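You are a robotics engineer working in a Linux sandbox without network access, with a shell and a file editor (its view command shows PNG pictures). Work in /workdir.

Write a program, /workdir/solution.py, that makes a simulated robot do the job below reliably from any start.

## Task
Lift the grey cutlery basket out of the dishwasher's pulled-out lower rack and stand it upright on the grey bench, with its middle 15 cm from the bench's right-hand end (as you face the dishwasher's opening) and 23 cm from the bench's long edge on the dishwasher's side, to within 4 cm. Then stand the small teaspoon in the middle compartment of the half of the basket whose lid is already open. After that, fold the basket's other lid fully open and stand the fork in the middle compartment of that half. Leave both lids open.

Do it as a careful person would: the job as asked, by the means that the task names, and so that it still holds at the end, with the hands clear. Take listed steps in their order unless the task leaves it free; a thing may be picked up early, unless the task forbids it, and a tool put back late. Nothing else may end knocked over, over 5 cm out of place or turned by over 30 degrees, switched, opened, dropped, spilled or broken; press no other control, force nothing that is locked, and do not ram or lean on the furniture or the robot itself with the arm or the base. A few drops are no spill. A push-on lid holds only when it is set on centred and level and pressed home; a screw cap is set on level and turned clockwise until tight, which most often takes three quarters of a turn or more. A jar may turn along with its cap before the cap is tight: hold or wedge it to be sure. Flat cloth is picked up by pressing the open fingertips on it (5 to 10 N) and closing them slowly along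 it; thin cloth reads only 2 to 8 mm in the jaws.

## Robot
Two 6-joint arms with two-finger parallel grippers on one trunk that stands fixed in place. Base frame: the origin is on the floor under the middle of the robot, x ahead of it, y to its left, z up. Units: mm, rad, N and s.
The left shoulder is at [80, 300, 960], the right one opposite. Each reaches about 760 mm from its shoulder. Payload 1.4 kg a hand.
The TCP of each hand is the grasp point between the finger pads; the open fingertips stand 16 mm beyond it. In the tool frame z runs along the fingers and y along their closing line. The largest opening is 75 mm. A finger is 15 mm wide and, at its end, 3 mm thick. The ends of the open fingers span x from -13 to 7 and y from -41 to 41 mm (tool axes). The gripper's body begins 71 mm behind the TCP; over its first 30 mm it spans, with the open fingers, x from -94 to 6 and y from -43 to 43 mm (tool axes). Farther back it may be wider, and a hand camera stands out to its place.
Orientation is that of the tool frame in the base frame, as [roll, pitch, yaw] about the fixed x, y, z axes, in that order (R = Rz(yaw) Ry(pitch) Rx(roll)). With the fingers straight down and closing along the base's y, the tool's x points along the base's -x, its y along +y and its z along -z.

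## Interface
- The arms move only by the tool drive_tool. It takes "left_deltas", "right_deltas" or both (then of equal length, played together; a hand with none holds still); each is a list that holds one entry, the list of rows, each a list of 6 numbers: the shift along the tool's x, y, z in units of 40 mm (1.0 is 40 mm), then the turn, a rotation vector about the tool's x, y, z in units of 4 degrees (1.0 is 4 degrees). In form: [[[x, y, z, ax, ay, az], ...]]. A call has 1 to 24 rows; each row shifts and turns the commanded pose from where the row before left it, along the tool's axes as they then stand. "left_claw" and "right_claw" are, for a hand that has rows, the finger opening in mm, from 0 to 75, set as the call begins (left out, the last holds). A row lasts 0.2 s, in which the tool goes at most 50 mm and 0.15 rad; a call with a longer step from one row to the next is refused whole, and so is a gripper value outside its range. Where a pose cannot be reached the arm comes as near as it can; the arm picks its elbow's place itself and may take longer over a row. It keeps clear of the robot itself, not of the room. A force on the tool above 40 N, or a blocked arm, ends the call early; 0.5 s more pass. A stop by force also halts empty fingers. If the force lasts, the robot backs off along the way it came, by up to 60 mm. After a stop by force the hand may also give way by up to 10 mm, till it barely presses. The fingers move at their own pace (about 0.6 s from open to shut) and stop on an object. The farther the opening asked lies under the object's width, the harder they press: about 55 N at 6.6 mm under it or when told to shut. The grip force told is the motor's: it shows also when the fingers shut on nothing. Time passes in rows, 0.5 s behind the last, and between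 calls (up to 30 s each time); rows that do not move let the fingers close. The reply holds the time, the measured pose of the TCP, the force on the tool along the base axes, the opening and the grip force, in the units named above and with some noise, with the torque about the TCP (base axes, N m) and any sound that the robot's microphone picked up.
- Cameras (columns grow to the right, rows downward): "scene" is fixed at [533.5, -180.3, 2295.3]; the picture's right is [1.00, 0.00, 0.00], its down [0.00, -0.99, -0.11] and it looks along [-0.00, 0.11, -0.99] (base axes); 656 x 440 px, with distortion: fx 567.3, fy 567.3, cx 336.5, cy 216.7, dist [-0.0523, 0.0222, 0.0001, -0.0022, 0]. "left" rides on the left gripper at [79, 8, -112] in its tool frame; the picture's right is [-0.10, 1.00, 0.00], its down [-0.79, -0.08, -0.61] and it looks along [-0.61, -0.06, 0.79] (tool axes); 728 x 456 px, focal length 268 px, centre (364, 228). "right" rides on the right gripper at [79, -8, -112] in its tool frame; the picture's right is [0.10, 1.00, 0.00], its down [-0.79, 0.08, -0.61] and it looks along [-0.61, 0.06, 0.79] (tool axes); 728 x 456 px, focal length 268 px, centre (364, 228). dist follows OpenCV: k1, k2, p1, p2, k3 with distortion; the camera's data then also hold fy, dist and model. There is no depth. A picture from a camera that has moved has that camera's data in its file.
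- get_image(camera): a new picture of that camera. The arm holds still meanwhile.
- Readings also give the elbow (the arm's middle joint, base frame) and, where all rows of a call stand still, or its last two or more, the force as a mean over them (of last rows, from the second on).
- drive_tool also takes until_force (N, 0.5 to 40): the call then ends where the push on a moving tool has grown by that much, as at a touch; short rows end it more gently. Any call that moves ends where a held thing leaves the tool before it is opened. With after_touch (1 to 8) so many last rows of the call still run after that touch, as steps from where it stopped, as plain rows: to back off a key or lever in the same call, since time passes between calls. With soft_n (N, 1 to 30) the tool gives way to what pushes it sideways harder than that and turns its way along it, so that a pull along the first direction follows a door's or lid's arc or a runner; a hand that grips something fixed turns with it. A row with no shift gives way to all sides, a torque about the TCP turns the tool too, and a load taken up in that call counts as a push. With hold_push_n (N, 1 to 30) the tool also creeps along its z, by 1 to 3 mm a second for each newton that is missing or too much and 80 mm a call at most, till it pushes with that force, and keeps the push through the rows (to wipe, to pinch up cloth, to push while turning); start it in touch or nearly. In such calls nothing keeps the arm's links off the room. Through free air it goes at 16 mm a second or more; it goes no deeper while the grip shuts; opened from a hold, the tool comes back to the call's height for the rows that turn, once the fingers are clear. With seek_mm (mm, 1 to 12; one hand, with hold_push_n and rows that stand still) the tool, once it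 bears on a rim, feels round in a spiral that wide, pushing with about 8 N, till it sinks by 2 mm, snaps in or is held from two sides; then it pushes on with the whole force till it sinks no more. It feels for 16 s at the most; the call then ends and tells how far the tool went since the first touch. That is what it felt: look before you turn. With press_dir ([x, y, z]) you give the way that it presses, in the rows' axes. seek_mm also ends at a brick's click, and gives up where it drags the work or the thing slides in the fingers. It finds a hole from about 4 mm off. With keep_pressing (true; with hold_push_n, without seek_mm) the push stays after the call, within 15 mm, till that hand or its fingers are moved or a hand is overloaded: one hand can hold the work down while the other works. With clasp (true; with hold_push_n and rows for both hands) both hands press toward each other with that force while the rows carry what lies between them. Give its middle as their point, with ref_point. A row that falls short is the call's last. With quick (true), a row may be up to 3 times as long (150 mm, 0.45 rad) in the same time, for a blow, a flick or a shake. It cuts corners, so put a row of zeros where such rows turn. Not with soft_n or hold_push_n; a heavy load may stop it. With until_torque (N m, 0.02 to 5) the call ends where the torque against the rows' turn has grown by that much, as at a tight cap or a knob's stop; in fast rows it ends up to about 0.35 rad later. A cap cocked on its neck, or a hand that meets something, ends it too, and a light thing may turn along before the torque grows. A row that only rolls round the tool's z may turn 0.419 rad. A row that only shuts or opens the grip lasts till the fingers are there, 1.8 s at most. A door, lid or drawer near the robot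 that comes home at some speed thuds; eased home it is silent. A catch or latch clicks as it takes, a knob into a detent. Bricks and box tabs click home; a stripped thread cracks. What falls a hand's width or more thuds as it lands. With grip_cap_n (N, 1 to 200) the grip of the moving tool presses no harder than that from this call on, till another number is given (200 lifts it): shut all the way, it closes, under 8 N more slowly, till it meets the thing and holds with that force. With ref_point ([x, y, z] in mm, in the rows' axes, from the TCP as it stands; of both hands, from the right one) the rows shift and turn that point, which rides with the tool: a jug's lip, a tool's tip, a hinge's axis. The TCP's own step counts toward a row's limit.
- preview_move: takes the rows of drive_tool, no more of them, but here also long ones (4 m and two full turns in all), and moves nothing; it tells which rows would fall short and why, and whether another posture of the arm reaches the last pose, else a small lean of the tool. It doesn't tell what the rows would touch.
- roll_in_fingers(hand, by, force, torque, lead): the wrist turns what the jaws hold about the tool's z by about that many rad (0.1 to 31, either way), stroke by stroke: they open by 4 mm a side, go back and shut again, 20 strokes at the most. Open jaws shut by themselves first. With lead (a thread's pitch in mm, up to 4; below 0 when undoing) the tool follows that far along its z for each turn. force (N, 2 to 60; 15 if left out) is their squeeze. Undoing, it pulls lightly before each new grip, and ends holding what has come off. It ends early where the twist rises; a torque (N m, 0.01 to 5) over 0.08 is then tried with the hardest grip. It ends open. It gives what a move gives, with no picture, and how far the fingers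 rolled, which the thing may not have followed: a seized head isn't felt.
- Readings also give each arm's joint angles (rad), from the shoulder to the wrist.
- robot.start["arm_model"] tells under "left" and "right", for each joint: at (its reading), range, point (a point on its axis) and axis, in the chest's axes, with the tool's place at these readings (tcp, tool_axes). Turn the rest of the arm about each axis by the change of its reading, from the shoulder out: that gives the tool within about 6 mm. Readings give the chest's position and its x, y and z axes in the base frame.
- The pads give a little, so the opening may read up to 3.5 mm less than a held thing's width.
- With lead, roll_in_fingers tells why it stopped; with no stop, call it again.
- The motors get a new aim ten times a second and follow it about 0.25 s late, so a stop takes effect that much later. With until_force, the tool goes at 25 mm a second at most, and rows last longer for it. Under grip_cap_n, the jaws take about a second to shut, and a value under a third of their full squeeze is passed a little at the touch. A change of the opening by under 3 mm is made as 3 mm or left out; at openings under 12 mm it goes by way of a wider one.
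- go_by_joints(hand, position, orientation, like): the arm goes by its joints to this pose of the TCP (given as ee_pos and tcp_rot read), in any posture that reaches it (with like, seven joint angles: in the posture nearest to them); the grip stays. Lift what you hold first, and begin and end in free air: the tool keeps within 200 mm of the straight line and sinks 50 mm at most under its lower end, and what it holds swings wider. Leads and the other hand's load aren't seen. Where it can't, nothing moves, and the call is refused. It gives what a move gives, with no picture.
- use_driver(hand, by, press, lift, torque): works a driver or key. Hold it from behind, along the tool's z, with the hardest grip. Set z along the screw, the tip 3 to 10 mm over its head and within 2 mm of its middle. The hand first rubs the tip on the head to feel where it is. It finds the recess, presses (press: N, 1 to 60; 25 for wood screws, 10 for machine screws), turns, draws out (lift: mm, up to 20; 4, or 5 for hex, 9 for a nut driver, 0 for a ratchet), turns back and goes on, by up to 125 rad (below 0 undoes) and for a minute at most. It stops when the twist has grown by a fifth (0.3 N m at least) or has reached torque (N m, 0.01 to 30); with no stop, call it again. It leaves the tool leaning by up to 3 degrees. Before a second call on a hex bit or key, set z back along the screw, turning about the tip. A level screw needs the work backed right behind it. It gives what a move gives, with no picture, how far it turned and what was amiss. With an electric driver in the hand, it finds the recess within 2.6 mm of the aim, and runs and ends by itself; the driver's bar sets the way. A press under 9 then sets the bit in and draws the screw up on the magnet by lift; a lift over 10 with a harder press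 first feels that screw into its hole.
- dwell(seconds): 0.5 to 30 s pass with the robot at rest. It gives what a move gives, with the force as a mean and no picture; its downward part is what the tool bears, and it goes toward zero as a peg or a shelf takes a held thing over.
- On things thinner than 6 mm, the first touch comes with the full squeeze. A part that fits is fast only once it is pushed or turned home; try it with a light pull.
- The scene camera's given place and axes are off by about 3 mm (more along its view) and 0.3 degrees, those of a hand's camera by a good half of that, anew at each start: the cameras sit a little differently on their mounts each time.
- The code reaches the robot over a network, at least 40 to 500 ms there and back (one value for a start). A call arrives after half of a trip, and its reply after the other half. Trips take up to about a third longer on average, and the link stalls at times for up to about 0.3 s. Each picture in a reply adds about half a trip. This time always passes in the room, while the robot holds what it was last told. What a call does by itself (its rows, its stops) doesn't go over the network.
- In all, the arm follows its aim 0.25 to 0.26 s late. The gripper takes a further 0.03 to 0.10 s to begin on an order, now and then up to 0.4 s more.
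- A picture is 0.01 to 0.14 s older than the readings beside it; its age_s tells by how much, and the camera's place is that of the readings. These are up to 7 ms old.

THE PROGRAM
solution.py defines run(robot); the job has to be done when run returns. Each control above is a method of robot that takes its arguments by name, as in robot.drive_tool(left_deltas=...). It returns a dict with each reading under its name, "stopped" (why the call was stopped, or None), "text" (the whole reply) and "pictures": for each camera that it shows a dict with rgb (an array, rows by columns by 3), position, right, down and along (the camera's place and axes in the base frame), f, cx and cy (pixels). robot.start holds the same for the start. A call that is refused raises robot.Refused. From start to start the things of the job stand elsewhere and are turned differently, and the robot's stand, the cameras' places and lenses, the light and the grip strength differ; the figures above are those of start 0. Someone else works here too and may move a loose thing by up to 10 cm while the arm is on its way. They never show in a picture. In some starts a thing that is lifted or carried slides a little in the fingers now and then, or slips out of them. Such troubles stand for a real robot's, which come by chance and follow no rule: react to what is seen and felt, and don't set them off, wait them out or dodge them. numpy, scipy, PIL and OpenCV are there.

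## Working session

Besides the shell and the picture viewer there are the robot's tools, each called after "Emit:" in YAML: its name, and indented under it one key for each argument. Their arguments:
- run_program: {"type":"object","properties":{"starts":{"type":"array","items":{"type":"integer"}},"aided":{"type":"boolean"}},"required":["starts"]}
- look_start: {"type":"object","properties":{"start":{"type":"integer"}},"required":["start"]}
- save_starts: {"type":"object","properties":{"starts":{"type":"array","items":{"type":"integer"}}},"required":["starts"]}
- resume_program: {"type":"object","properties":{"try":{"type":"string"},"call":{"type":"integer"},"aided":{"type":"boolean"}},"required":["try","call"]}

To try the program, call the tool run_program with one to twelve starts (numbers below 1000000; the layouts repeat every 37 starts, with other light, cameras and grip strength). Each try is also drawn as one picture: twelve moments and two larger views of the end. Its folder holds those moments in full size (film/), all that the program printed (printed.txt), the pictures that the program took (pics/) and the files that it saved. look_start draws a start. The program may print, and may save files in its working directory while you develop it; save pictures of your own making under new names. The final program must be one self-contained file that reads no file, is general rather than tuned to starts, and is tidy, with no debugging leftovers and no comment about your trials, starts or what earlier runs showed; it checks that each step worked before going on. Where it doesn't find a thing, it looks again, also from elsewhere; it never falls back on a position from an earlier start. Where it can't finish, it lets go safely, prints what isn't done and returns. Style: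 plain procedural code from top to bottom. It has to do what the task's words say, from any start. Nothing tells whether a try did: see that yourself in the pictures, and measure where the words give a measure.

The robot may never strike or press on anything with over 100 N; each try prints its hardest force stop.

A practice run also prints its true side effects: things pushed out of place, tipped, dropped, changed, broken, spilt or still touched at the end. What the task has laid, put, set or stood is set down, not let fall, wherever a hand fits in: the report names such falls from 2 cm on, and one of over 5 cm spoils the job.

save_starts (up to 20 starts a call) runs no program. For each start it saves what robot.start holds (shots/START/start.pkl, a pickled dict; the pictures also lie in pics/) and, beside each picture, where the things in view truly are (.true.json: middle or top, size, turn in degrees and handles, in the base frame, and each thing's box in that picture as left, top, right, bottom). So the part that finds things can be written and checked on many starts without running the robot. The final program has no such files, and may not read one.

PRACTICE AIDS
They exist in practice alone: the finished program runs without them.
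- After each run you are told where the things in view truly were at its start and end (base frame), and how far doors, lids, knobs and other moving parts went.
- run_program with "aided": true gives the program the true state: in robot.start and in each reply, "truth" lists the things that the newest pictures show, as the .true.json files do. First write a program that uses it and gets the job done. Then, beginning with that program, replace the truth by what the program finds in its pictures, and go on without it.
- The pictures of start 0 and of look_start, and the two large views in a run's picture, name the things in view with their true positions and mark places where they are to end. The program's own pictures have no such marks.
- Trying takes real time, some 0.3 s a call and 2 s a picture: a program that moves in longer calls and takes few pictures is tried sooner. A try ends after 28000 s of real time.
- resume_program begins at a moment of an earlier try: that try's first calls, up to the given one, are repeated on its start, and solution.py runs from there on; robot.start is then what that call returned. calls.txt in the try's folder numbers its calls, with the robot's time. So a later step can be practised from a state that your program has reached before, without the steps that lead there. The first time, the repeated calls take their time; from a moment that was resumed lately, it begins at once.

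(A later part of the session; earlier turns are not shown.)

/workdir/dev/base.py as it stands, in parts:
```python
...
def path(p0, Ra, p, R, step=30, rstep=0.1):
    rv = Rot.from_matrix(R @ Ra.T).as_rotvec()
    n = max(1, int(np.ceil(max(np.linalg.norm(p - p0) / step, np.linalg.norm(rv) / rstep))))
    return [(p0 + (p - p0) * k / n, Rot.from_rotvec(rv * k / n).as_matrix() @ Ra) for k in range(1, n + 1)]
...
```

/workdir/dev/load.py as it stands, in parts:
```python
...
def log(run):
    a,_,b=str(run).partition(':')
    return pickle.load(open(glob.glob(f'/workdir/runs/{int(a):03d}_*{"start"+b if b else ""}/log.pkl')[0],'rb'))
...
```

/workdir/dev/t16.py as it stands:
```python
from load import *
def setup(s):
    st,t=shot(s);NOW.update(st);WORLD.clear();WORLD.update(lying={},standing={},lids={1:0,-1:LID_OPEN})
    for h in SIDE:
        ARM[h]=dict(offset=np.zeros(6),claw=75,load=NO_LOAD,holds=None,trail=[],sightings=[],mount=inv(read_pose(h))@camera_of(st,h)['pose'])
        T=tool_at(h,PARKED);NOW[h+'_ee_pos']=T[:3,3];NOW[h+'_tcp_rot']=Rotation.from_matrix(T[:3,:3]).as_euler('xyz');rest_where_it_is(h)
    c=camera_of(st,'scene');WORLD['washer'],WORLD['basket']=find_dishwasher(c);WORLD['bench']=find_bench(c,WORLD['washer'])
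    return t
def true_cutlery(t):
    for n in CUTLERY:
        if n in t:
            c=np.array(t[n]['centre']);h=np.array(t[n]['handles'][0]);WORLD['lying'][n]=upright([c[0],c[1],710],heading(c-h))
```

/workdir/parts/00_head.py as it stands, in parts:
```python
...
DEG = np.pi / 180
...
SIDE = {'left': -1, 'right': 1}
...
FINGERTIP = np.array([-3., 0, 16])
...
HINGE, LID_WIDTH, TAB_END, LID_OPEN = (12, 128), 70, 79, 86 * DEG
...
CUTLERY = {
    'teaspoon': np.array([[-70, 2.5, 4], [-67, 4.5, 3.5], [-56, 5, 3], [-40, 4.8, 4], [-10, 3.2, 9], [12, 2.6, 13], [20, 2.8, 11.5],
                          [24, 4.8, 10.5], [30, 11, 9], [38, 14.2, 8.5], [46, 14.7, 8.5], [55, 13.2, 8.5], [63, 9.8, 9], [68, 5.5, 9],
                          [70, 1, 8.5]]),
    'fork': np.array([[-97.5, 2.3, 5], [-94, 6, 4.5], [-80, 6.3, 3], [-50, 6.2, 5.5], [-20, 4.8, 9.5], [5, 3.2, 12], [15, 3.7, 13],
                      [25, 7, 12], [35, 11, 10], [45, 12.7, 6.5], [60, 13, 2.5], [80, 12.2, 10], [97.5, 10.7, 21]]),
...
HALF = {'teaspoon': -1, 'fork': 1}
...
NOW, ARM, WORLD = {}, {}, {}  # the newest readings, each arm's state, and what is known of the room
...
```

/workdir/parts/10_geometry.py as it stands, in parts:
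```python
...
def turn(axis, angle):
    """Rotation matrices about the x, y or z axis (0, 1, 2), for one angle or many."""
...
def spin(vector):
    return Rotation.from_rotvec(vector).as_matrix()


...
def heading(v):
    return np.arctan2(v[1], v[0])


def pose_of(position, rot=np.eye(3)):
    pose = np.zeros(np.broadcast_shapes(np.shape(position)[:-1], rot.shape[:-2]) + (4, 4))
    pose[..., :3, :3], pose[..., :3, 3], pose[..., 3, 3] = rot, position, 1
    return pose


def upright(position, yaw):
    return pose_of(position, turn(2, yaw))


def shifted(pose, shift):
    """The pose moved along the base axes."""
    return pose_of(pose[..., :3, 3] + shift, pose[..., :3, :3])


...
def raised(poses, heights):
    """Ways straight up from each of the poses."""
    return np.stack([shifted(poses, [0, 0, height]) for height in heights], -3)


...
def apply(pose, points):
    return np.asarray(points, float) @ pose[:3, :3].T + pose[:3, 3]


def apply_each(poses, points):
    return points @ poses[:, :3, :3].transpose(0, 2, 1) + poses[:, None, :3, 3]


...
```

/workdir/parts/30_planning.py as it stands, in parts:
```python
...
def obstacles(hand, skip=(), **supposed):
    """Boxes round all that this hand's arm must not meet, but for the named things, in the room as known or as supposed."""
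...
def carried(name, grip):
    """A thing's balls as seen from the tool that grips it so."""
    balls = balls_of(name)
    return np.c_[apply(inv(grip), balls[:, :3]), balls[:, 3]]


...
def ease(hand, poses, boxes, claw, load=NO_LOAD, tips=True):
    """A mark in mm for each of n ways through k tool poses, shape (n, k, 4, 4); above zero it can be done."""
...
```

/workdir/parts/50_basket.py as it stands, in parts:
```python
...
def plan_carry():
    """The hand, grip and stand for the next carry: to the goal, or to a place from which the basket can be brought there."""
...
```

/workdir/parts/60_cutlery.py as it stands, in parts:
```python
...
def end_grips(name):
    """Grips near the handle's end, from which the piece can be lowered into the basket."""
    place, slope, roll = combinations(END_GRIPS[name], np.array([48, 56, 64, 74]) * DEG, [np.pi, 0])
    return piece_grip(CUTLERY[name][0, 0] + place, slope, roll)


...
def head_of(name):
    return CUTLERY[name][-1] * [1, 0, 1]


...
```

View /workdir/view/a.png

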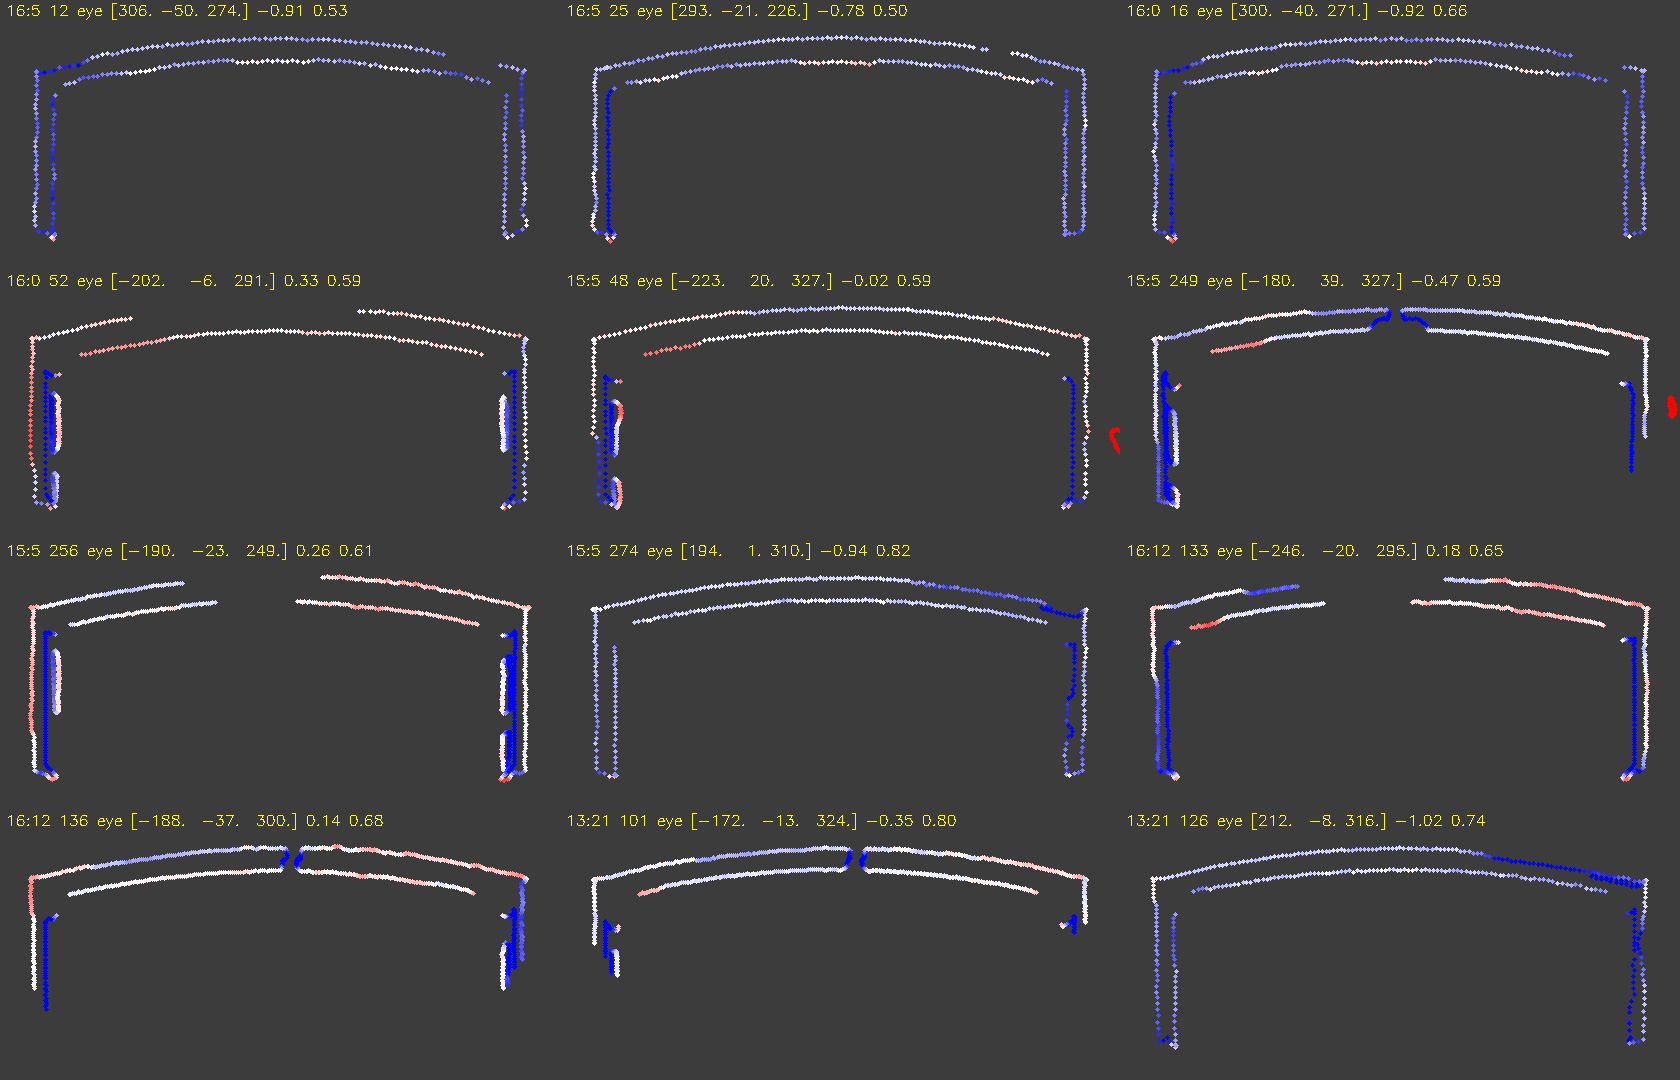

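```bash
cd /workdir; export OMP_NUM_THREADS=1 OPENBLAS_NUM_THREADS=1; python3 - <<'P'
import sys;sys.path.insert(0,'dev')
from load import *
for d in sorted(glob.glob('runs/01[3-9]*/log.pkl')):
    st,L=pickle.load(open(d,'rb'))
    for k,e in enumerate(L):
        if e['call']=='drive_tool' and e['reply']['stopped']:
            h='left' if 'left_deltas' in e['args'] else 'right'
            g=[x for x in L[:k] if 'take_hold' in x['where']]
            print(d,e['n'],e['where'][-3:],e['reply']['stopped'][:70],'z',e['reply'][h+'_ee_pos'],'since grip',round(e['reply']['t']-g[-1]['reply']['t'],1) if g else None,g[-1]['reply'][h+'_ee_pos'] if g else None)
P
cat > dev/t46.py <<'P'
from t16 import *
def plan2(hand,name,grip,count=6000):
    random = np.random.default_rng(0)
    lean = random.normal(size=(count, 3)) * [0.15, 0.15, 0]
    rot = spin(lean) @ turn(2, random.uniform(-np.pi, np.pi, count)) @ turn(1, np.pi / 2)
    foot = np.c_[HALF[name] * random.uniform(20, 60, count), random.uniform(-10, 10, count), random.uniform(7, 17, count)]
    poses = WORLD['basket'] @ pose_of(foot - rot @ head_of(name), rot) @ grip
    boxes, load = obstacles(hand, skip=('bench',)), carried(name, grip)
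    marks = ease(hand, poses[:, None], boxes, 20, load)
    P=apply(WORLD['basket'],[(0,y,213-13*(y/106)**2) for y in np.arange(-100,101,20)]+[(0,y,z) for y in (-106,106) for z in (150,175)])
    def vis(h):
        x,y,z=np.moveaxis(apply_each(inv(shifted(poses,[0,0,h])@ARM[hand]['mount']),P),-1,0)
        return ((z>0)&(np.abs(x/z)<1.3)&(y/z>-0.82)&(y/z<-0.05)).sum(1)
    out=[]
    for need,h in ((0,95),(7,95),(11,95),(7,175),(7,0)):
        m=np.where(vis(h)>=need,marks,-99);best=np.argsort(-m)[:count//40]
        m=np.minimum(m[best], ease(hand, raised(poses[best], range(25, 176, 25)), boxes, 10, load));out.append(m.max())
    return np.array(out)
for s in map(int,sys.argv[1:]):
    t=setup(s);true_cutlery(t);hand,grip,stand=plan_carry();WORLD['basket']=upright(stand[:3,3],heading(stand[:,0]))
    for n in CUTLERY:
        if n=='fork': WORLD['lids'][1]=LID_OPEN;WORLD['standing']={'teaspoon':-1};WORLD['lying'].pop('teaspoon',None)
        for h in SIDE:
            for g in end_grips(n):
                m=plan2(h,n,g)
                if m[0]>5: print(s,n,'%s%.0f/%.0f%s' % (h[0], np.arcsin(-g[2, 2]) / DEG, apply(g, FINGERTIP)[0], 'u' if g[2, 0] < 0 else ''),m.round(0))
P
(python3 dev/t46.py 0 > /tmp/a.txt & python3 dev/t46.py 12 > /tmp/b.txt; wait); paste /tmp/a.txt /tmp/b.txt
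```

```text
runs/013_start21/log.pkl 157 ['pick_up', 'glide', 'drive'] stopped in row 7 (left hand): the held thing left the tool; the comman z [308.6, 169.5, 801.2] since grip None None
runs/015_start21/log.pkl 30 ['set_basket_down', 'glide', 'drive'] stopped in row 15 (right hand): the held thing left the tool; the comm z [325.2, -37.5, 1221.7] since grip 13.5 [671.2, -228.8, 1077.1]
runs/015_start5/log.pkl 186 ['put_in_basket', 'travel', 'drive'] stopped in row 3 (left hand): the held thing left the tool; the comman z [493.6, 185.2, 875.7] since grip 6.5 [467.1, 189.0, 721.2]
runs/015_start5/log.pkl 379 ['pick_up', 'glide', 'drive'] stopped in row 7 (left hand): the held thing left the tool; the comman z [330.2, 344.8, 789.7] since grip 2.3 [327.2, 342.9, 721.0]
runs/015_start5/log.pkl 402 ['pick_up', 'glide', 'drive'] stopped in row 5 (left hand): the held thing left the tool; the comman z [334.7, 356.0, 762.5] since grip 2.0 [337.3, 358.6, 721.1]
runs/016_start5/log.pkl 89 ['pick_up', 'glide', 'drive'] stopped in row 7 (left hand): the held thing left the tool; the comman z [517.3, 181.6, 793.9] since grip 2.2 [525.4, 179.5, 727.5]
stand [332.6 -33.  710. ] -104.9 worth 20.132003784179688 21.579559326171875 23.0418701171875 8	stand [378.7 -86.8 710. ] -104.9 worth 21.05517578125 21.05517578125 23.04486083984375 5
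carry right [-57.   0.   0.] 1.0 6.0 [332.6 -33.  710. ] -104.9 23.0418701171875	carry right [-57.   0.   0.] 1.0 3.0 [378.7 -86.8 710. ] -104.9 23.04486083984375
0 teaspoon l48/-48 [ 12.  12.  12.  12. -99.]	12 teaspoon l48/-48 [ 12.  12.  12.  12. -99.]
0 teaspoon l48/-48u [5. 5. 5. 5. 5.]	12 teaspoon l48/-48u [5. 5. 5. 5. 5.]
0 teaspoon l56/-48 [ 12.  12.  12.  12. -99.]	12 teaspoon l56/-48 [ 12.  12.  12.  12. -99.]
0 teaspoon l64/-48 [ 11.  11.  11.  11. -99.]	12 teaspoon l64/-48 [ 11.  11.  11.  11. -99.]
0 teaspoon l74/-48 [  8.   8.   8.   8. -99.]	12 teaspoon l74/-48 [  8.   8.   8.   8. -99.]
0 fork l48/-72 [11. 11.  8. -4.  6.]	12 teaspoon r56/-48 [  5.   5.   5.   5. -99.]
0 fork l48/-72u [ 10.  10. -99.   0.  10.]	12 fork l48/-72 [11. 11. 11. -4.  6.]
0 fork l56/-72 [ 12.  12.   5. -99.  -0.]	12 fork l48/-72u [  5.   5. -99.  -3.   5.]
0 fork l56/-72u [ 10.   7. -99. -99.  10.]	12 fork l56/-72 [ 11.  11.   9. -99.   8.]
0 fork l64/-72 [ 10.  10.  -0. -99.   1.]	12 fork l64/-72 [ 11.  11.  10. -99.  11.]
0 fork l64/-72u [ 10.   3. -99. -99.  10.]	12 fork l74/-72 [ 11.  11.   8. -99.  11.]
0 fork l74/-72 [  5.   5.   1. -99.  -1.]	12 fork l48/-56 [ 9.  9.  9.  9. -4.]
0 fork l48/-56 [12. 12.  9. 12. -3.]	12 fork l56/-56 [  9.   9.   9. -10.  -4.]
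0 fork l48/-56u [ 10.  10. -99.   7.  10.]	12 fork l64/-56 [ 11.  11.  11. -99.  11.]
0 fork l56/-56 [10. 10.  5. -5. -4.]	12 fork l74/-56 [ 11.  11.  11. -99.  11.]
0 fork l56/-56u [ 10.  10. -99. -43.  10.]	12 fork r48/-72 [13. 13. 13. 13.  7.]
0 fork l64/-56 [  8.   8.   6. -99.  -8.]	12 fork r48/-72u [12. 12. 12. 12. 12.]
0 fork l74/-56 [  6.   6.   6. -99.  -0.]	12 fork r56/-72 [13. 13. 13. -4. 12.]
0 fork r48/-72 [13. 13. 13. 13.  9.]	12 fork r56/-72u [12. 12. 12.  7. 12.]
0 fork r48/-72u [10. 10. 10. 10. 10.]	12 fork r64/-72 [ 13.  13.  13. -99.  12.]
0 fork r56/-72 [13. 13. 13. -4. 12.]	12 fork r64/-72u [ 12.  12.  12. -99.  12.]
0 fork r56/-72u [ 10.  10.  10. -99.  10.]	12 fork r74/-72 [ 13.  13.  13. -99.  13.]
0 fork r64/-72 [ 13.  13.  13. -99.  12.]	12 fork r74/-72u [ 12.   3. -99. -99.  12.]
0 fork r64/-72u [ 10.  10.   4. -99.  10.]	12 fork r48/-56 [13. 13. 13. 13. -4.]
0 fork r74/-72 [ 12.  12.  12. -99.  12.]	12 fork r48/-56u [12. 12. 12. 12. 12.]
0 fork r74/-72u [ 10.   9. -99. -99.  10.]	12 fork r56/-56 [13. 13. 13. 12. -0.]
0 fork r48/-56 [ 13.  13.  13.  13. -12.]	12 fork r56/-56u [12. 12. 12. 10. 12.]
0 fork r48/-56u [10. 10. 10. 10. 10.]	12 fork r64/-56 [ 13.  13.  13. -14.   7.]
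0 fork r56/-56 [13. 13. 13. 12. -0.]	12 fork r64/-56u [ 12.  12.  12. -99.  12.]
0 fork r56/-56u [10. 10. 10. 10. 10.]	12 fork r74/-56 [ 13.  13.  13. -99.  12.]
0 fork r64/-56 [ 13.  13.  13. -14.   7.]	12 fork r74/-56u [ 12.  12.  -4. -99.  12.]
0 fork r64/-56u [ 10.  10.  10. -99.  10.]	
0 fork r74/-56 [ 12.  12.  12. -99.  10.]	
0 fork r74/-56u [ 10.  10. -99. -99.  10.]	
```

```bash
cd /workdir && wc -l parts/* && cat parts/00_head* parts/10_geometry* parts/20_vision*
```

```text
   51 parts/00_head.py
  116 parts/10_geometry.py
  248 parts/20_vision.py
   98 parts/25_cutlery.py
  167 parts/30_planning.py
  176 parts/40_motion.py
  139 parts/45_looking.py
  161 parts/50_basket.py
   45 parts/55_lids.py
  186 parts/60_cutlery.py
   63 parts/90_run.py
 1450 total
"""Moves the cutlery basket from the dishwasher to the bench and stands the teaspoon and the fork in it.

Lengths are in mm, angles in rad, and a pose is a 4 x 4 matrix in the robot's base frame.
"""
import cv2
import numpy as np
from numpy.linalg import inv, norm
from scipy.optimize import least_squares
from scipy.spatial.transform import Rotation

DEG = np.pi / 180

# The robot.
SIDE = {'left': -1, 'right': 1}
UPPER_ARM, FOREARM, WRIST_LINK, HAND_LINK = 264, np.array([245., 0, 60]), 74, np.array([44, 0, 166.3])
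JOINT_LOW = np.array([-2.583, -1.536, 0.035, -1.536, 0.035, -2.059])
JOINT_HIGH = np.array([3.019, 2.059, 3.054, 1.536, 3.107, 2.059])
FRICTION = np.array([0.12, 0.33, 0.3, 0.22, 0.24, 0.27]) * DEG
FINGERTIP = np.array([-3., 0, 16])
OFFSET_SPREAD = np.array([0.6, 3, 4, 5, 2, 3]) * DEG
PARKED = np.array([0, -45, 112, 78, 90, 0]) * DEG
AT_WORK = np.array([0, 28, 103, 49, 90, 0]) * DEG

# The furniture.
BENCH_TOP, BENCH_WIDTH = 710, 730
RACK_FLOOR, RACK_GRIP_HEIGHT = 837, 1020

# The basket, in its own frame: origin under its middle, y along its handle, x toward the half that is shut at first.
BAR_MIDDLE, BAR_BOW, POST = 213.3, 13.5, 106.5
HINGE, LID_WIDTH, TAB_END, LID_OPEN = (12, 128), 70, 79, 86 * DEG
LIFT, SAG, LEANS = 200, 30, np.array([0, 3, 6, 8]) * DEG

# The cutlery as it lies, from the handle's end to the head: place along it, half width, height of its edge.
CUTLERY = {
    'teaspoon': np.array([[-70, 2.5, 4], [-67, 4.5, 3.5], [-56, 5, 3], [-40, 4.8, 4], [-10, 3.2, 9], [12, 2.6, 13], [20, 2.8, 11.5],
                          [24, 4.8, 10.5], [30, 11, 9], [38, 14.2, 8.5], [46, 14.7, 8.5], [55, 13.2, 8.5], [63, 9.8, 9], [68, 5.5, 9],
                          [70, 1, 8.5]]),
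    'fork': np.array([[-97.5, 2.3, 5], [-94, 6, 4.5], [-80, 6.3, 3], [-50, 6.2, 5.5], [-20, 4.8, 9.5], [5, 3.2, 12], [15, 3.7, 13],
                      [25, 7, 12], [35, 11, 10], [45, 12.7, 6.5], [60, 13, 2.5], [80, 12.2, 10], [97.5, 10.7, 21]]),
}
END_GRIPS = {'teaspoon': [22], 'fork': [26, 42]}
HALF = {'teaspoon': -1, 'fork': 1}

NO_LOAD = np.zeros((0, 4))
NOW, ARM, WORLD = {}, {}, {}  # the newest readings, each arm's state, and what is known of the room


class Setback(Exception):
    """A step did not go as it should."""


# ---------------------------------------------------------------- geometry and kinematics

def turn(axis, angle):
    """Rotation matrices about the x, y or z axis (0, 1, 2), for one angle or many."""
    c, s = np.cos(angle), np.sin(angle)
    i, j = (axis + 1) % 3, (axis + 2) % 3
    rot = np.zeros(np.shape(angle) + (3, 3))
    rot[..., axis, axis] = 1
    rot[..., i, i], rot[..., i, j], rot[..., j, i], rot[..., j, j] = c, -s, s, c
    return rot


def spin(vector):
    return Rotation.from_rotvec(vector).as_matrix()


def spin_vector(rot):
    return Rotation.from_matrix(rot).as_rotvec()


def unit(v):
    return v / norm(v, axis=-1, keepdims=True)


def heading(v):
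    return np.arctan2(v[1], v[0])


def pose_of(position, rot=np.eye(3)):
    pose = np.zeros(np.broadcast_shapes(np.shape(position)[:-1], rot.shape[:-2]) + (4, 4))
    pose[..., :3, :3], pose[..., :3, 3], pose[..., 3, 3] = rot, position, 1
    return pose


def upright(position, yaw):
    return pose_of(position, turn(2, yaw))


def shifted(pose, shift):
    """The pose moved along the base axes."""
    return pose_of(pose[..., :3, 3] + shift, pose[..., :3, :3])


def backed(poses, distance):
    """Tool poses drawn back along the fingers."""
    return poses @ pose_of([0, 0, -distance])


def raised(poses, heights):
    """Ways straight up from each of the poses."""
    return np.stack([shifted(poses, [0, 0, height]) for height in heights], -3)


def combinations(*values):
    return [grid.ravel() for grid in np.meshgrid(*values, indexing='ij')]


def apply(pose, points):
    return np.asarray(points, float) @ pose[:3, :3].T + pose[:3, 3]


def apply_each(poses, points):
    return points @ poses[:, :3, :3].transpose(0, 2, 1) + poses[:, None, :3, 3]


def pointing(yaw, pitch, roll=0.0):
    """Tool axes with the fingers along yaw and pitched down; at no roll the camera is underneath."""
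    return turn(2, yaw) @ turn(1, pitch + np.pi / 2) @ turn(2, roll)


def between(start, end, step=25.0, turn_step=0.07):
    """Poses along the straight way from start to end, the end included."""
    twist = spin_vector(end[:3, :3] @ start[:3, :3].T)
    shift = end[:3, 3] - start[:3, 3]
    count = int(max(norm(shift) / step, norm(twist) / turn_step)) + 1
    part = np.arange(1, count + 1)[:, None] / count
    return pose_of(start[:3, 3] + part * shift, spin(part * twist) @ start[:3, :3])


def links(hand, q):
    """Tool pose, and the shoulder, elbow, wrist and hand joints, for joint angles of shape (..., 6)."""
    side = SIDE[hand]
    swing = turn(2, side * q[..., 0])
    shoulder = [60, -300 * side, 960] + swing @ [20, 0, 0]
    elbow = shoulder + swing @ turn(1, q[..., 1]) @ [0, 0, UPPER_ARM]
    wrist = elbow + swing @ turn(1, q[..., 1] + q[..., 2] - np.pi / 2) @ FOREARM
    bend = swing @ turn(1, q[..., 1] + q[..., 2] + q[..., 3] - np.pi / 2)
    knuckle = wrist + bend @ [WRIST_LINK, 0, 0]
    rot = bend @ turn(2, side * (np.pi / 2 - q[..., 4])) @ turn(0, side * q[..., 5]) @ turn(1, np.pi / 2)
    return pose_of(knuckle + rot @ HAND_LINK, rot), shoulder, elbow, wrist, knuckle, bend[..., 2]


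def tool_at(hand, q):
    return links(hand, q)[0]


def joints_for(hand, pose):
    """Joint angles for tool poses of shape (..., 4, 4); NaN where the arm is too short."""
    side = SIDE[hand]
    x, y, z = np.moveaxis(pose[..., :3, 3] - pose[..., :3, :3] @ HAND_LINK - [60, -300 * side, 960], -1, 0)
    swing = np.arctan2(y, x)
    rot = turn(2, -swing) @ pose[..., :3, :3] @ turn(1, -np.pi / 2)
    yaw = np.arcsin(np.clip(rot[..., 1, 0], -1, 1))
    pitch = np.arctan2(-rot[..., 2, 0], rot[..., 0, 0])
    rest = turn(2, -yaw) @ turn(1, -pitch) @ rot
    out, up = np.hypot(x, y) - 20 - WRIST_LINK * np.cos(pitch), z + WRIST_LINK * np.sin(pitch)
    lower = norm(FOREARM)
    cos = (out ** 2 + up ** 2 - UPPER_ARM ** 2 - lower ** 2) / (2 * UPPER_ARM * lower)
    fold = np.arccos(np.where(np.abs(cos) <= 1, cos, np.nan))
    lift = np.arctan2(out, up) - np.arctan2(lower * np.sin(fold), UPPER_ARM + lower * np.cos(fold))
    elbow = fold + np.arctan2(FOREARM[2], FOREARM[0])
    wrist = (pitch - lift - elbow + 1.5 * np.pi) % (2 * np.pi) - np.pi
    roll = np.arctan2(rest[..., 2, 1], rest[..., 1, 1])
    return np.stack([side * swing, lift, elbow, wrist, np.pi / 2 - side * yaw, side * roll], -1)


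# ---------------------------------------------------------------- pictures

def camera_of(reply, name):
    """A picture with its lens and its pose, whose axes are the picture's right, down and along.

    Its light is the logarithm of its colours, with tint counting more than shade, and NaN where the hand hides the room.
    """
    picture = reply['pictures'][name]
    rgb, axes = np.asarray(picture['rgb'], np.float32), np.array([picture['right'], picture['down'], picture['along']]).T
    lens = np.array([[picture['f'], 0, picture['cx']], [0, picture.get('fy', picture['f']), picture['cy']], [0, 0, 1]])
    light = np.log(cv2.GaussianBlur(rgb, (0, 0), 0.6) + 8)
    return {'name': name, 'rgb': rgb, 'light': 5 * light - 4 * light.mean(2, keepdims=True), 'lens': lens,
            'dist': np.array(picture.get('dist', np.zeros(5)), float), 'pose': pose_of(picture['position'], spin(spin_vector(axes)))}


def project(cam, points):
    local = apply(inv(cam['pose']), points)
    x, y = np.moveaxis(np.clip(local[..., :2] / np.maximum(local[..., 2:], 1e-3), -3, 3), -1, 0)
    k1, k2, p1, p2, k3 = cam['dist']
    r2 = x * x + y * y
    gain = 1 + r2 * (k1 + r2 * (k2 + r2 * k3))
    bent = [x * gain + 2 * p1 * x * y + p2 * (r2 + 2 * x * x), y * gain + 2 * p2 * x * y + p1 * (r2 + 2 * y * y)]
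    return np.stack(bent, -1) * np.diag(cam['lens'])[:2] + cam['lens'][:2, 2]


def rays(cam, pixels):
    flat = cv2.undistortPoints(np.asarray(pixels, float).reshape(-1, 1, 2), cam['lens'], cam['dist'])[:, 0]
    return unit(np.c_[flat, np.ones(len(flat))]) @ cam['pose'][:3, :3].T


def on_level(cam, pixels, height):
    way, eye = rays(cam, pixels), cam['pose'][:3, 3]
    return eye + way * (height - eye[2]) / way[:, 2:]


def sample(image, pixels):
    """The image at a two-dimensional array of pixel places; NaN outside it."""
    return cv2.remap(image, pixels.astype(np.float32), None, cv2.INTER_LINEAR,
                     borderMode=cv2.BORDER_CONSTANT, borderValue=(np.nan,) * 4)


def hide_hand(cam, tool, opening):
    """Marks the part of a hand camera's picture that shows the hand itself."""
    finger = np.array([[7, -2, 18], [7, 6, 18], [-10, -2, 18], [8, 26, -48], [8, 30, -72], [8, -2, -72], [-95, -2, -55]]) + [0, opening / 2, 0]
    body = [(x, y, z) for x in (-95, 10) for y in (-48, 48) for z in (-65, -150)]
    for part in (finger, finger * [1, -1, 1], body):
        cv2.fillConvexPoly(cam['light'], cv2.convexHull(np.int32(project(cam, apply(tool, part)))), (np.nan,) * 3)


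def in_view(cam, pixels):
    return np.isfinite(sample(cam['light'], pixels[None])[0, :, 0])


def edge_misfit(cam):
    """A function that tells how far each straight edge in the picture is from running in given directions."""
    grey = np.uint8(255 * (cam['rgb'].mean(2) / 255) ** 0.7)
    ends = cv2.createLineSegmentDetector().detect(grey)[0][:, 0]
    length = norm(ends[:, :2] - ends[:, 2:], axis=1)
    useful = (length > 18) & in_view(cam, (ends[:, :2] + ends[:, 2:]) / 2)
    ends, length = ends[useful], length[useful]
    first, second = rays(cam, ends[:, :2]), rays(cam, ends[:, 2:])
    normal, middle = unit(np.cross(first, second)), unit(first + second)

    def misfit(directions):
        error = directions @ normal.T / np.sqrt(np.maximum(1 - (directions @ middle.T) ** 2, 0.01))
        return np.take_along_axis(error, np.abs(error).argmin(-2)[..., None, :], -2)[..., 0, :]
    return misfit, length


def level_directions(cam):
    """Yaws in a quarter turn, and how much straight edge runs along or across each."""
    misfit, length = edge_misfit(cam)
    yaws = np.arange(0, 90, 0.1) * DEG
    return yaws, np.exp(-(misfit(turn(2, -yaws)[:, :2]) / 0.015) ** 2) @ length


def camera_twist(cam, yaws):
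    """The small rotation that squares the picture with the room's edges, and its covariance."""
    misfit, length = edge_misfit(cam)
    room = np.vstack([turn(2, -yaw)[:2] for yaw in yaws] + [[0, 0, 1]])
    tries = np.mgrid[-9:10, -9:10, -9:10].reshape(3, -1).T * DEG
    support = np.concatenate([np.exp(-(misfit(room @ spin(part)) / 0.015) ** 2) @ length for part in np.array_split(tries, 20)])
    fit = least_squares(lambda twist: misfit(room @ spin(twist)) * np.sqrt(length) / 0.04, tries[support.argmax()], loss='cauchy')
    return fit.x, inv(fit.jac.T @ fit.jac + np.eye(3))


# ---------------------------------------------------------------- finding the basket and the furniture

def teal_patches(cam):
    """The outlines of the teal things in the picture, as arrays of pixel places."""
    red, green, blue = cv2.split(cv2.GaussianBlur(cam['rgb'], (0, 0), 0.7))
    teal = (np.minimum(green, 1.3 * blue) - red) / (green + red + 16)
    teal = (teal - np.percentile(teal[teal < 0.08], 75)) * (blue < 1.4 * green)
    level = np.maximum(0.06, 0.4 * cv2.dilate(teal, np.ones((5, 5))))
    fine = np.uint8(cv2.resize(teal - level, None, fx=2, fy=2) > 0)
    outlines = cv2.findContours(fine, cv2.RETR_EXTERNAL, cv2.CHAIN_APPROX_NONE)[0]
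    return [outline[:, 0] / 2 - 0.25 for outline in outlines if cv2.contourArea(outline) > 60]


def handle_distance(points):
    """Signed distance from points in the basket's frame to its arched handle."""
    x, y, z = np.abs(points[..., 0]), np.abs(points[..., 1]), points[..., 2]
    arch = np.abs(np.maximum(z - BAR_MIDDLE + BAR_BOW * (y / POST) ** 2, y - POST))
    across, through = x - 6.8, np.maximum(arch - 2.3, 131 - z)
    return np.hypot(np.maximum(across, 0), np.maximum(through, 0)) + np.minimum(np.maximum(across, through), 0) - 3.4


def nearest_to_handle(basket, eyes, ways):
    """For each ray, the point where it comes closest to the handle, in the basket's frame."""
    eyes, ways = apply(inv(basket), eyes)[:, None], (ways @ basket[:3, :3])[:, None]
    depth = np.sum(([0, 0, 180] - eyes) * ways, -1)
    for steps in (np.arange(-130, 131, 4), np.arange(-3, 3.1, 0.75)):
        points = eyes + (depth + steps)[..., None] * ways
        depth = depth + steps[handle_distance(points).argmin(1), None]
    return (eyes + depth[..., None] * ways)[:, 0], depth[:, 0]


def outline_rays(cam, basket, within):
    """For the teal outlines near the handle: eye, ray, outward direction and angle per pixel, one row a point."""
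    rows = [np.zeros((0, 10))]
    for outline in teal_patches(cam):
        outward = unit(np.roll(outline, -4, 0) - np.roll(outline, 4, 0) + 1e-6)[:, ::-1] * [-1, 1]
        chosen = np.flatnonzero(in_view(cam, outline + 2 * outward))[::1 + len(outline) // 400]
        if len(chosen) > 20:
            way = rays(cam, outline[chosen])
            eye, beside = np.tile(cam['pose'][:3, 3], (len(way), 1)), rays(cam, (outline + outward)[chosen]) - way
            near = handle_distance(nearest_to_handle(basket, eye, way)[0]) < within
            rows.append(np.c_[eye, way, unit(beside), norm(beside, axis=1)][near & (near.mean() > 0.3)])
    return np.vstack(rows)


def fit_basket(cam, basket, spread):
    """The basket's pose from the outline of its handle, or None.

    spread tells how far the guess may be off: along the basket's x, y and z, then about them.
    A seventh unknown is by how many pixels the light makes the handle look stouter.
    """
    rows = outline_rays(cam, basket, 2.5 * spread[0] + 10)
    if len(rows) < 60:
        return None
    bar, change, spread = pose_of([0, 0, BAR_MIDDLE]), np.zeros(7), np.r_[spread, 0.4]
    for loose in np.r_[np.geomspace(1.5 * spread[0], 0.3, 24), [0.3] * 6]:
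        found = basket @ bar @ pose_of(change[:3], spin(change[3:6])) @ inv(bar)
        points, depth = nearest_to_handle(found, rows[:, :3], rows[:, 3:6])
        pixel = np.abs(depth) * rows[:, 9]
        error = handle_distance(points) - change[6] * pixel
        normal = handle_distance(points[:, None] + 0.3 * np.eye(3)) - handle_distance(points[:, None] - 0.3 * np.eye(3))
        way, outward = rows[:, 3:6] @ found[:3, :3], rows[:, 6:9] @ found[:3, :3]
        normal = unit(normal - way * np.sum(normal * way, 1, keepdims=True) + 1e-9)
        facing = np.sum(normal * outward, 1) > 0.6
        slope, scale = np.c_[normal, np.cross(points - bar[:3, 3], normal), pixel], np.hypot(loose, 0.7 * pixel)
        weight = 0.2 * facing / (scale * (1 + (error / scale / 1.5) ** 2)) ** 2
        stiffness = slope.T @ (slope * weight[:, None]) + np.diag(1 / np.square(spread))
        change = change + np.linalg.solve(stiffness, slope.T @ (weight * error) - change / np.square(spread))
    close = facing & (np.abs(error) < 0.6 + pixel)
    fit_basket.info = close.mean(), change[6], np.ptp(points[close, 1]) if close.any() else 0  #D
    return found if close.mean() > 0.45 and np.ptp(points[close, 1]) > 70 else None


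def hinge(basket, half, angle):
    """The frame of the lid of one half (+1 or -1): x runs from the hinge to the tab, z is the lid's upper face."""
    return basket @ upright([half * HINGE[0], 0, HINGE[1]], np.pi * (half < 0)) @ pose_of([0, 0, 0], turn(1, -angle))


def lid_angle(cam, basket, half):
    """The angle at which the grid of the lid fits the picture best, and how well it fits there."""
    ribs = [(x, y, 0, 0, 1) for x in (10, 24, 45, 58) for y in np.arange(-97.5, 98, 15)]
    bars = [(x, y, 0, 1, 0) for x in (35, LID_WIDTH - 1.5) for y in np.arange(-90, 91, 15)]
    grid = np.array(ribs + bars)
    across, along = 4.5 * grid[:, [3, 4, 2]], 4 * grid[:, [4, 3, 2]]
    shifts = np.mgrid[-3:3.1:1.5, -4:4.1:1.33, 0:1].reshape(3, -1).T[:, None]
    light = cam['light'].mean(2)
    fits = []
    for angle in np.arange(-2, 92, 0.75) * DEG:
        lid = hinge(basket, half, angle)
        middle, *round_it = (sample(light, project(cam, apply(lid, grid[:, :3] + shifts + step)))
                             for step in (0, across, -across, along, -along))
        change = np.tanh(np.abs(np.array(round_it) - middle) / 0.3)
        fits.append((np.nan_to_num(change[:2].min(0) - change[2:].mean(0)).mean(1).max(), angle))
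    return max(fits)[::-1]


def teal_bars(cam, height):
    """Middle, yaw and length of each slender teal thing, taken to lie at the given height."""
    bars = []
    for outline in teal_patches(cam):
        flat = np.float32(on_level(cam, outline, height)[:, :2])
        along = cv2.fitLine(flat, cv2.DIST_HUBER, 0, 0.01, 0.01)[:2, 0]
        lengthwise, crosswise = flat @ along, flat @ [-along[1], along[0]]
        if np.ptp(lengthwise) > 120:
            middle = turn(2, heading(along)) @ [(lengthwise.min() + lengthwise.max()) / 2, np.median(crosswise), height]
            bars.append((middle, heading(along), np.ptp(lengthwise)))
    return bars


def find_dishwasher(cam):
    """Poses of the rack's grip (y points the way the rack is pulled out) and of the basket behind it."""
    yaws, support = level_directions(cam)
    for grip, grip_yaw, grip_length in teal_bars(cam, RACK_GRIP_HEIGHT):
        for bar, bar_yaw, bar_length in teal_bars(cam, RACK_FLOOR + BAR_MIDDLE):
            if abs(np.cos(bar_yaw - grip_yaw)) > 0.5 or norm(grip - bar) > 300 or bar_length < grip_length + 15:
                continue
            off = (yaws - grip_yaw + np.pi / 4) % (np.pi / 2) - np.pi / 4
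            yaw = grip_yaw + off[np.argmax(support * (np.abs(off) < 5 * DEG))]
            yaw += np.pi * (turn(2, yaw)[:, 1] @ (grip - bar) < 0)
            across = bar_yaw + np.pi / 2
            across += np.pi * (turn(2, across)[:, 0] @ bar > 0)
            basket = fit_basket(cam, upright(bar - [0, 0, BAR_MIDDLE], across), [10, 10, 1, 0.01, 0.01, 0.1])
            if basket is not None:
                return upright(grip * [1, 1, 0], yaw), basket
    return None


def plan_view(cam, frame, xs, ys):
    """The picture laid flat on the frame's xy plane; rows run along ys and columns along xs."""
    x, y = np.meshgrid(xs, ys)
    return sample(cam['rgb'], project(cam, apply(frame, np.stack([x, y, 0 * x], -1))))


def find_bench(cam, washer):
    """Pose of the bench top's corner between its right-hand end and its edge on the dishwasher's side.

    x runs along that edge and y across the bench.
    """
    yaws, support = level_directions(cam)
    off = (yaws - heading(washer[:, 0]) + np.pi / 4) % (np.pi / 2) - np.pi / 4
    best, corner = 0, None
    for _ in range(2):
        peak = off[support.argmax()]
        support = support * (np.abs(off - peak) > 4 * DEG)
        frame = upright(washer[:3, 3] + [0, 0, BENCH_TOP], heading(washer[:, 0]) + peak)
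        xs, ys = np.arange(-1000, 600, 2.0), np.arange(-600, 900, 2.0)
        view = cv2.GaussianBlur(plan_view(cam, frame, xs, ys), (0, 0), 1)
        light = np.log(view.mean(2) + 4)
        tint = (view[..., 0] - view[..., 2]) / (view.sum(2) + 12)
        front = norm(np.stack(np.meshgrid(xs, ys - 350), -1), axis=2) < 110
        unlike = np.maximum(np.abs(tint - np.nanmedian(tint[front])) / 0.14, (np.nanmedian(light[front]) - light) / 1.8)
        grey = np.clip(1.5 - 2 * unlike, 0, 1)
        end = np.nansum(grey[:, 4:] - grey[:, :-4], 0)
        edge = np.nansum(grey[4:] - grey[:-4], 1)
        span = BENCH_WIDTH // 2
        edges = edge[:-span] - edge[span:]
        if min(end.max(), edges.max()) > max(best, 60):
            best = min(end.max(), edges.max())
            corner = frame @ pose_of([xs[end.argmax() + 2], ys[edges.argmax() + 2], 0])
    return corner
```

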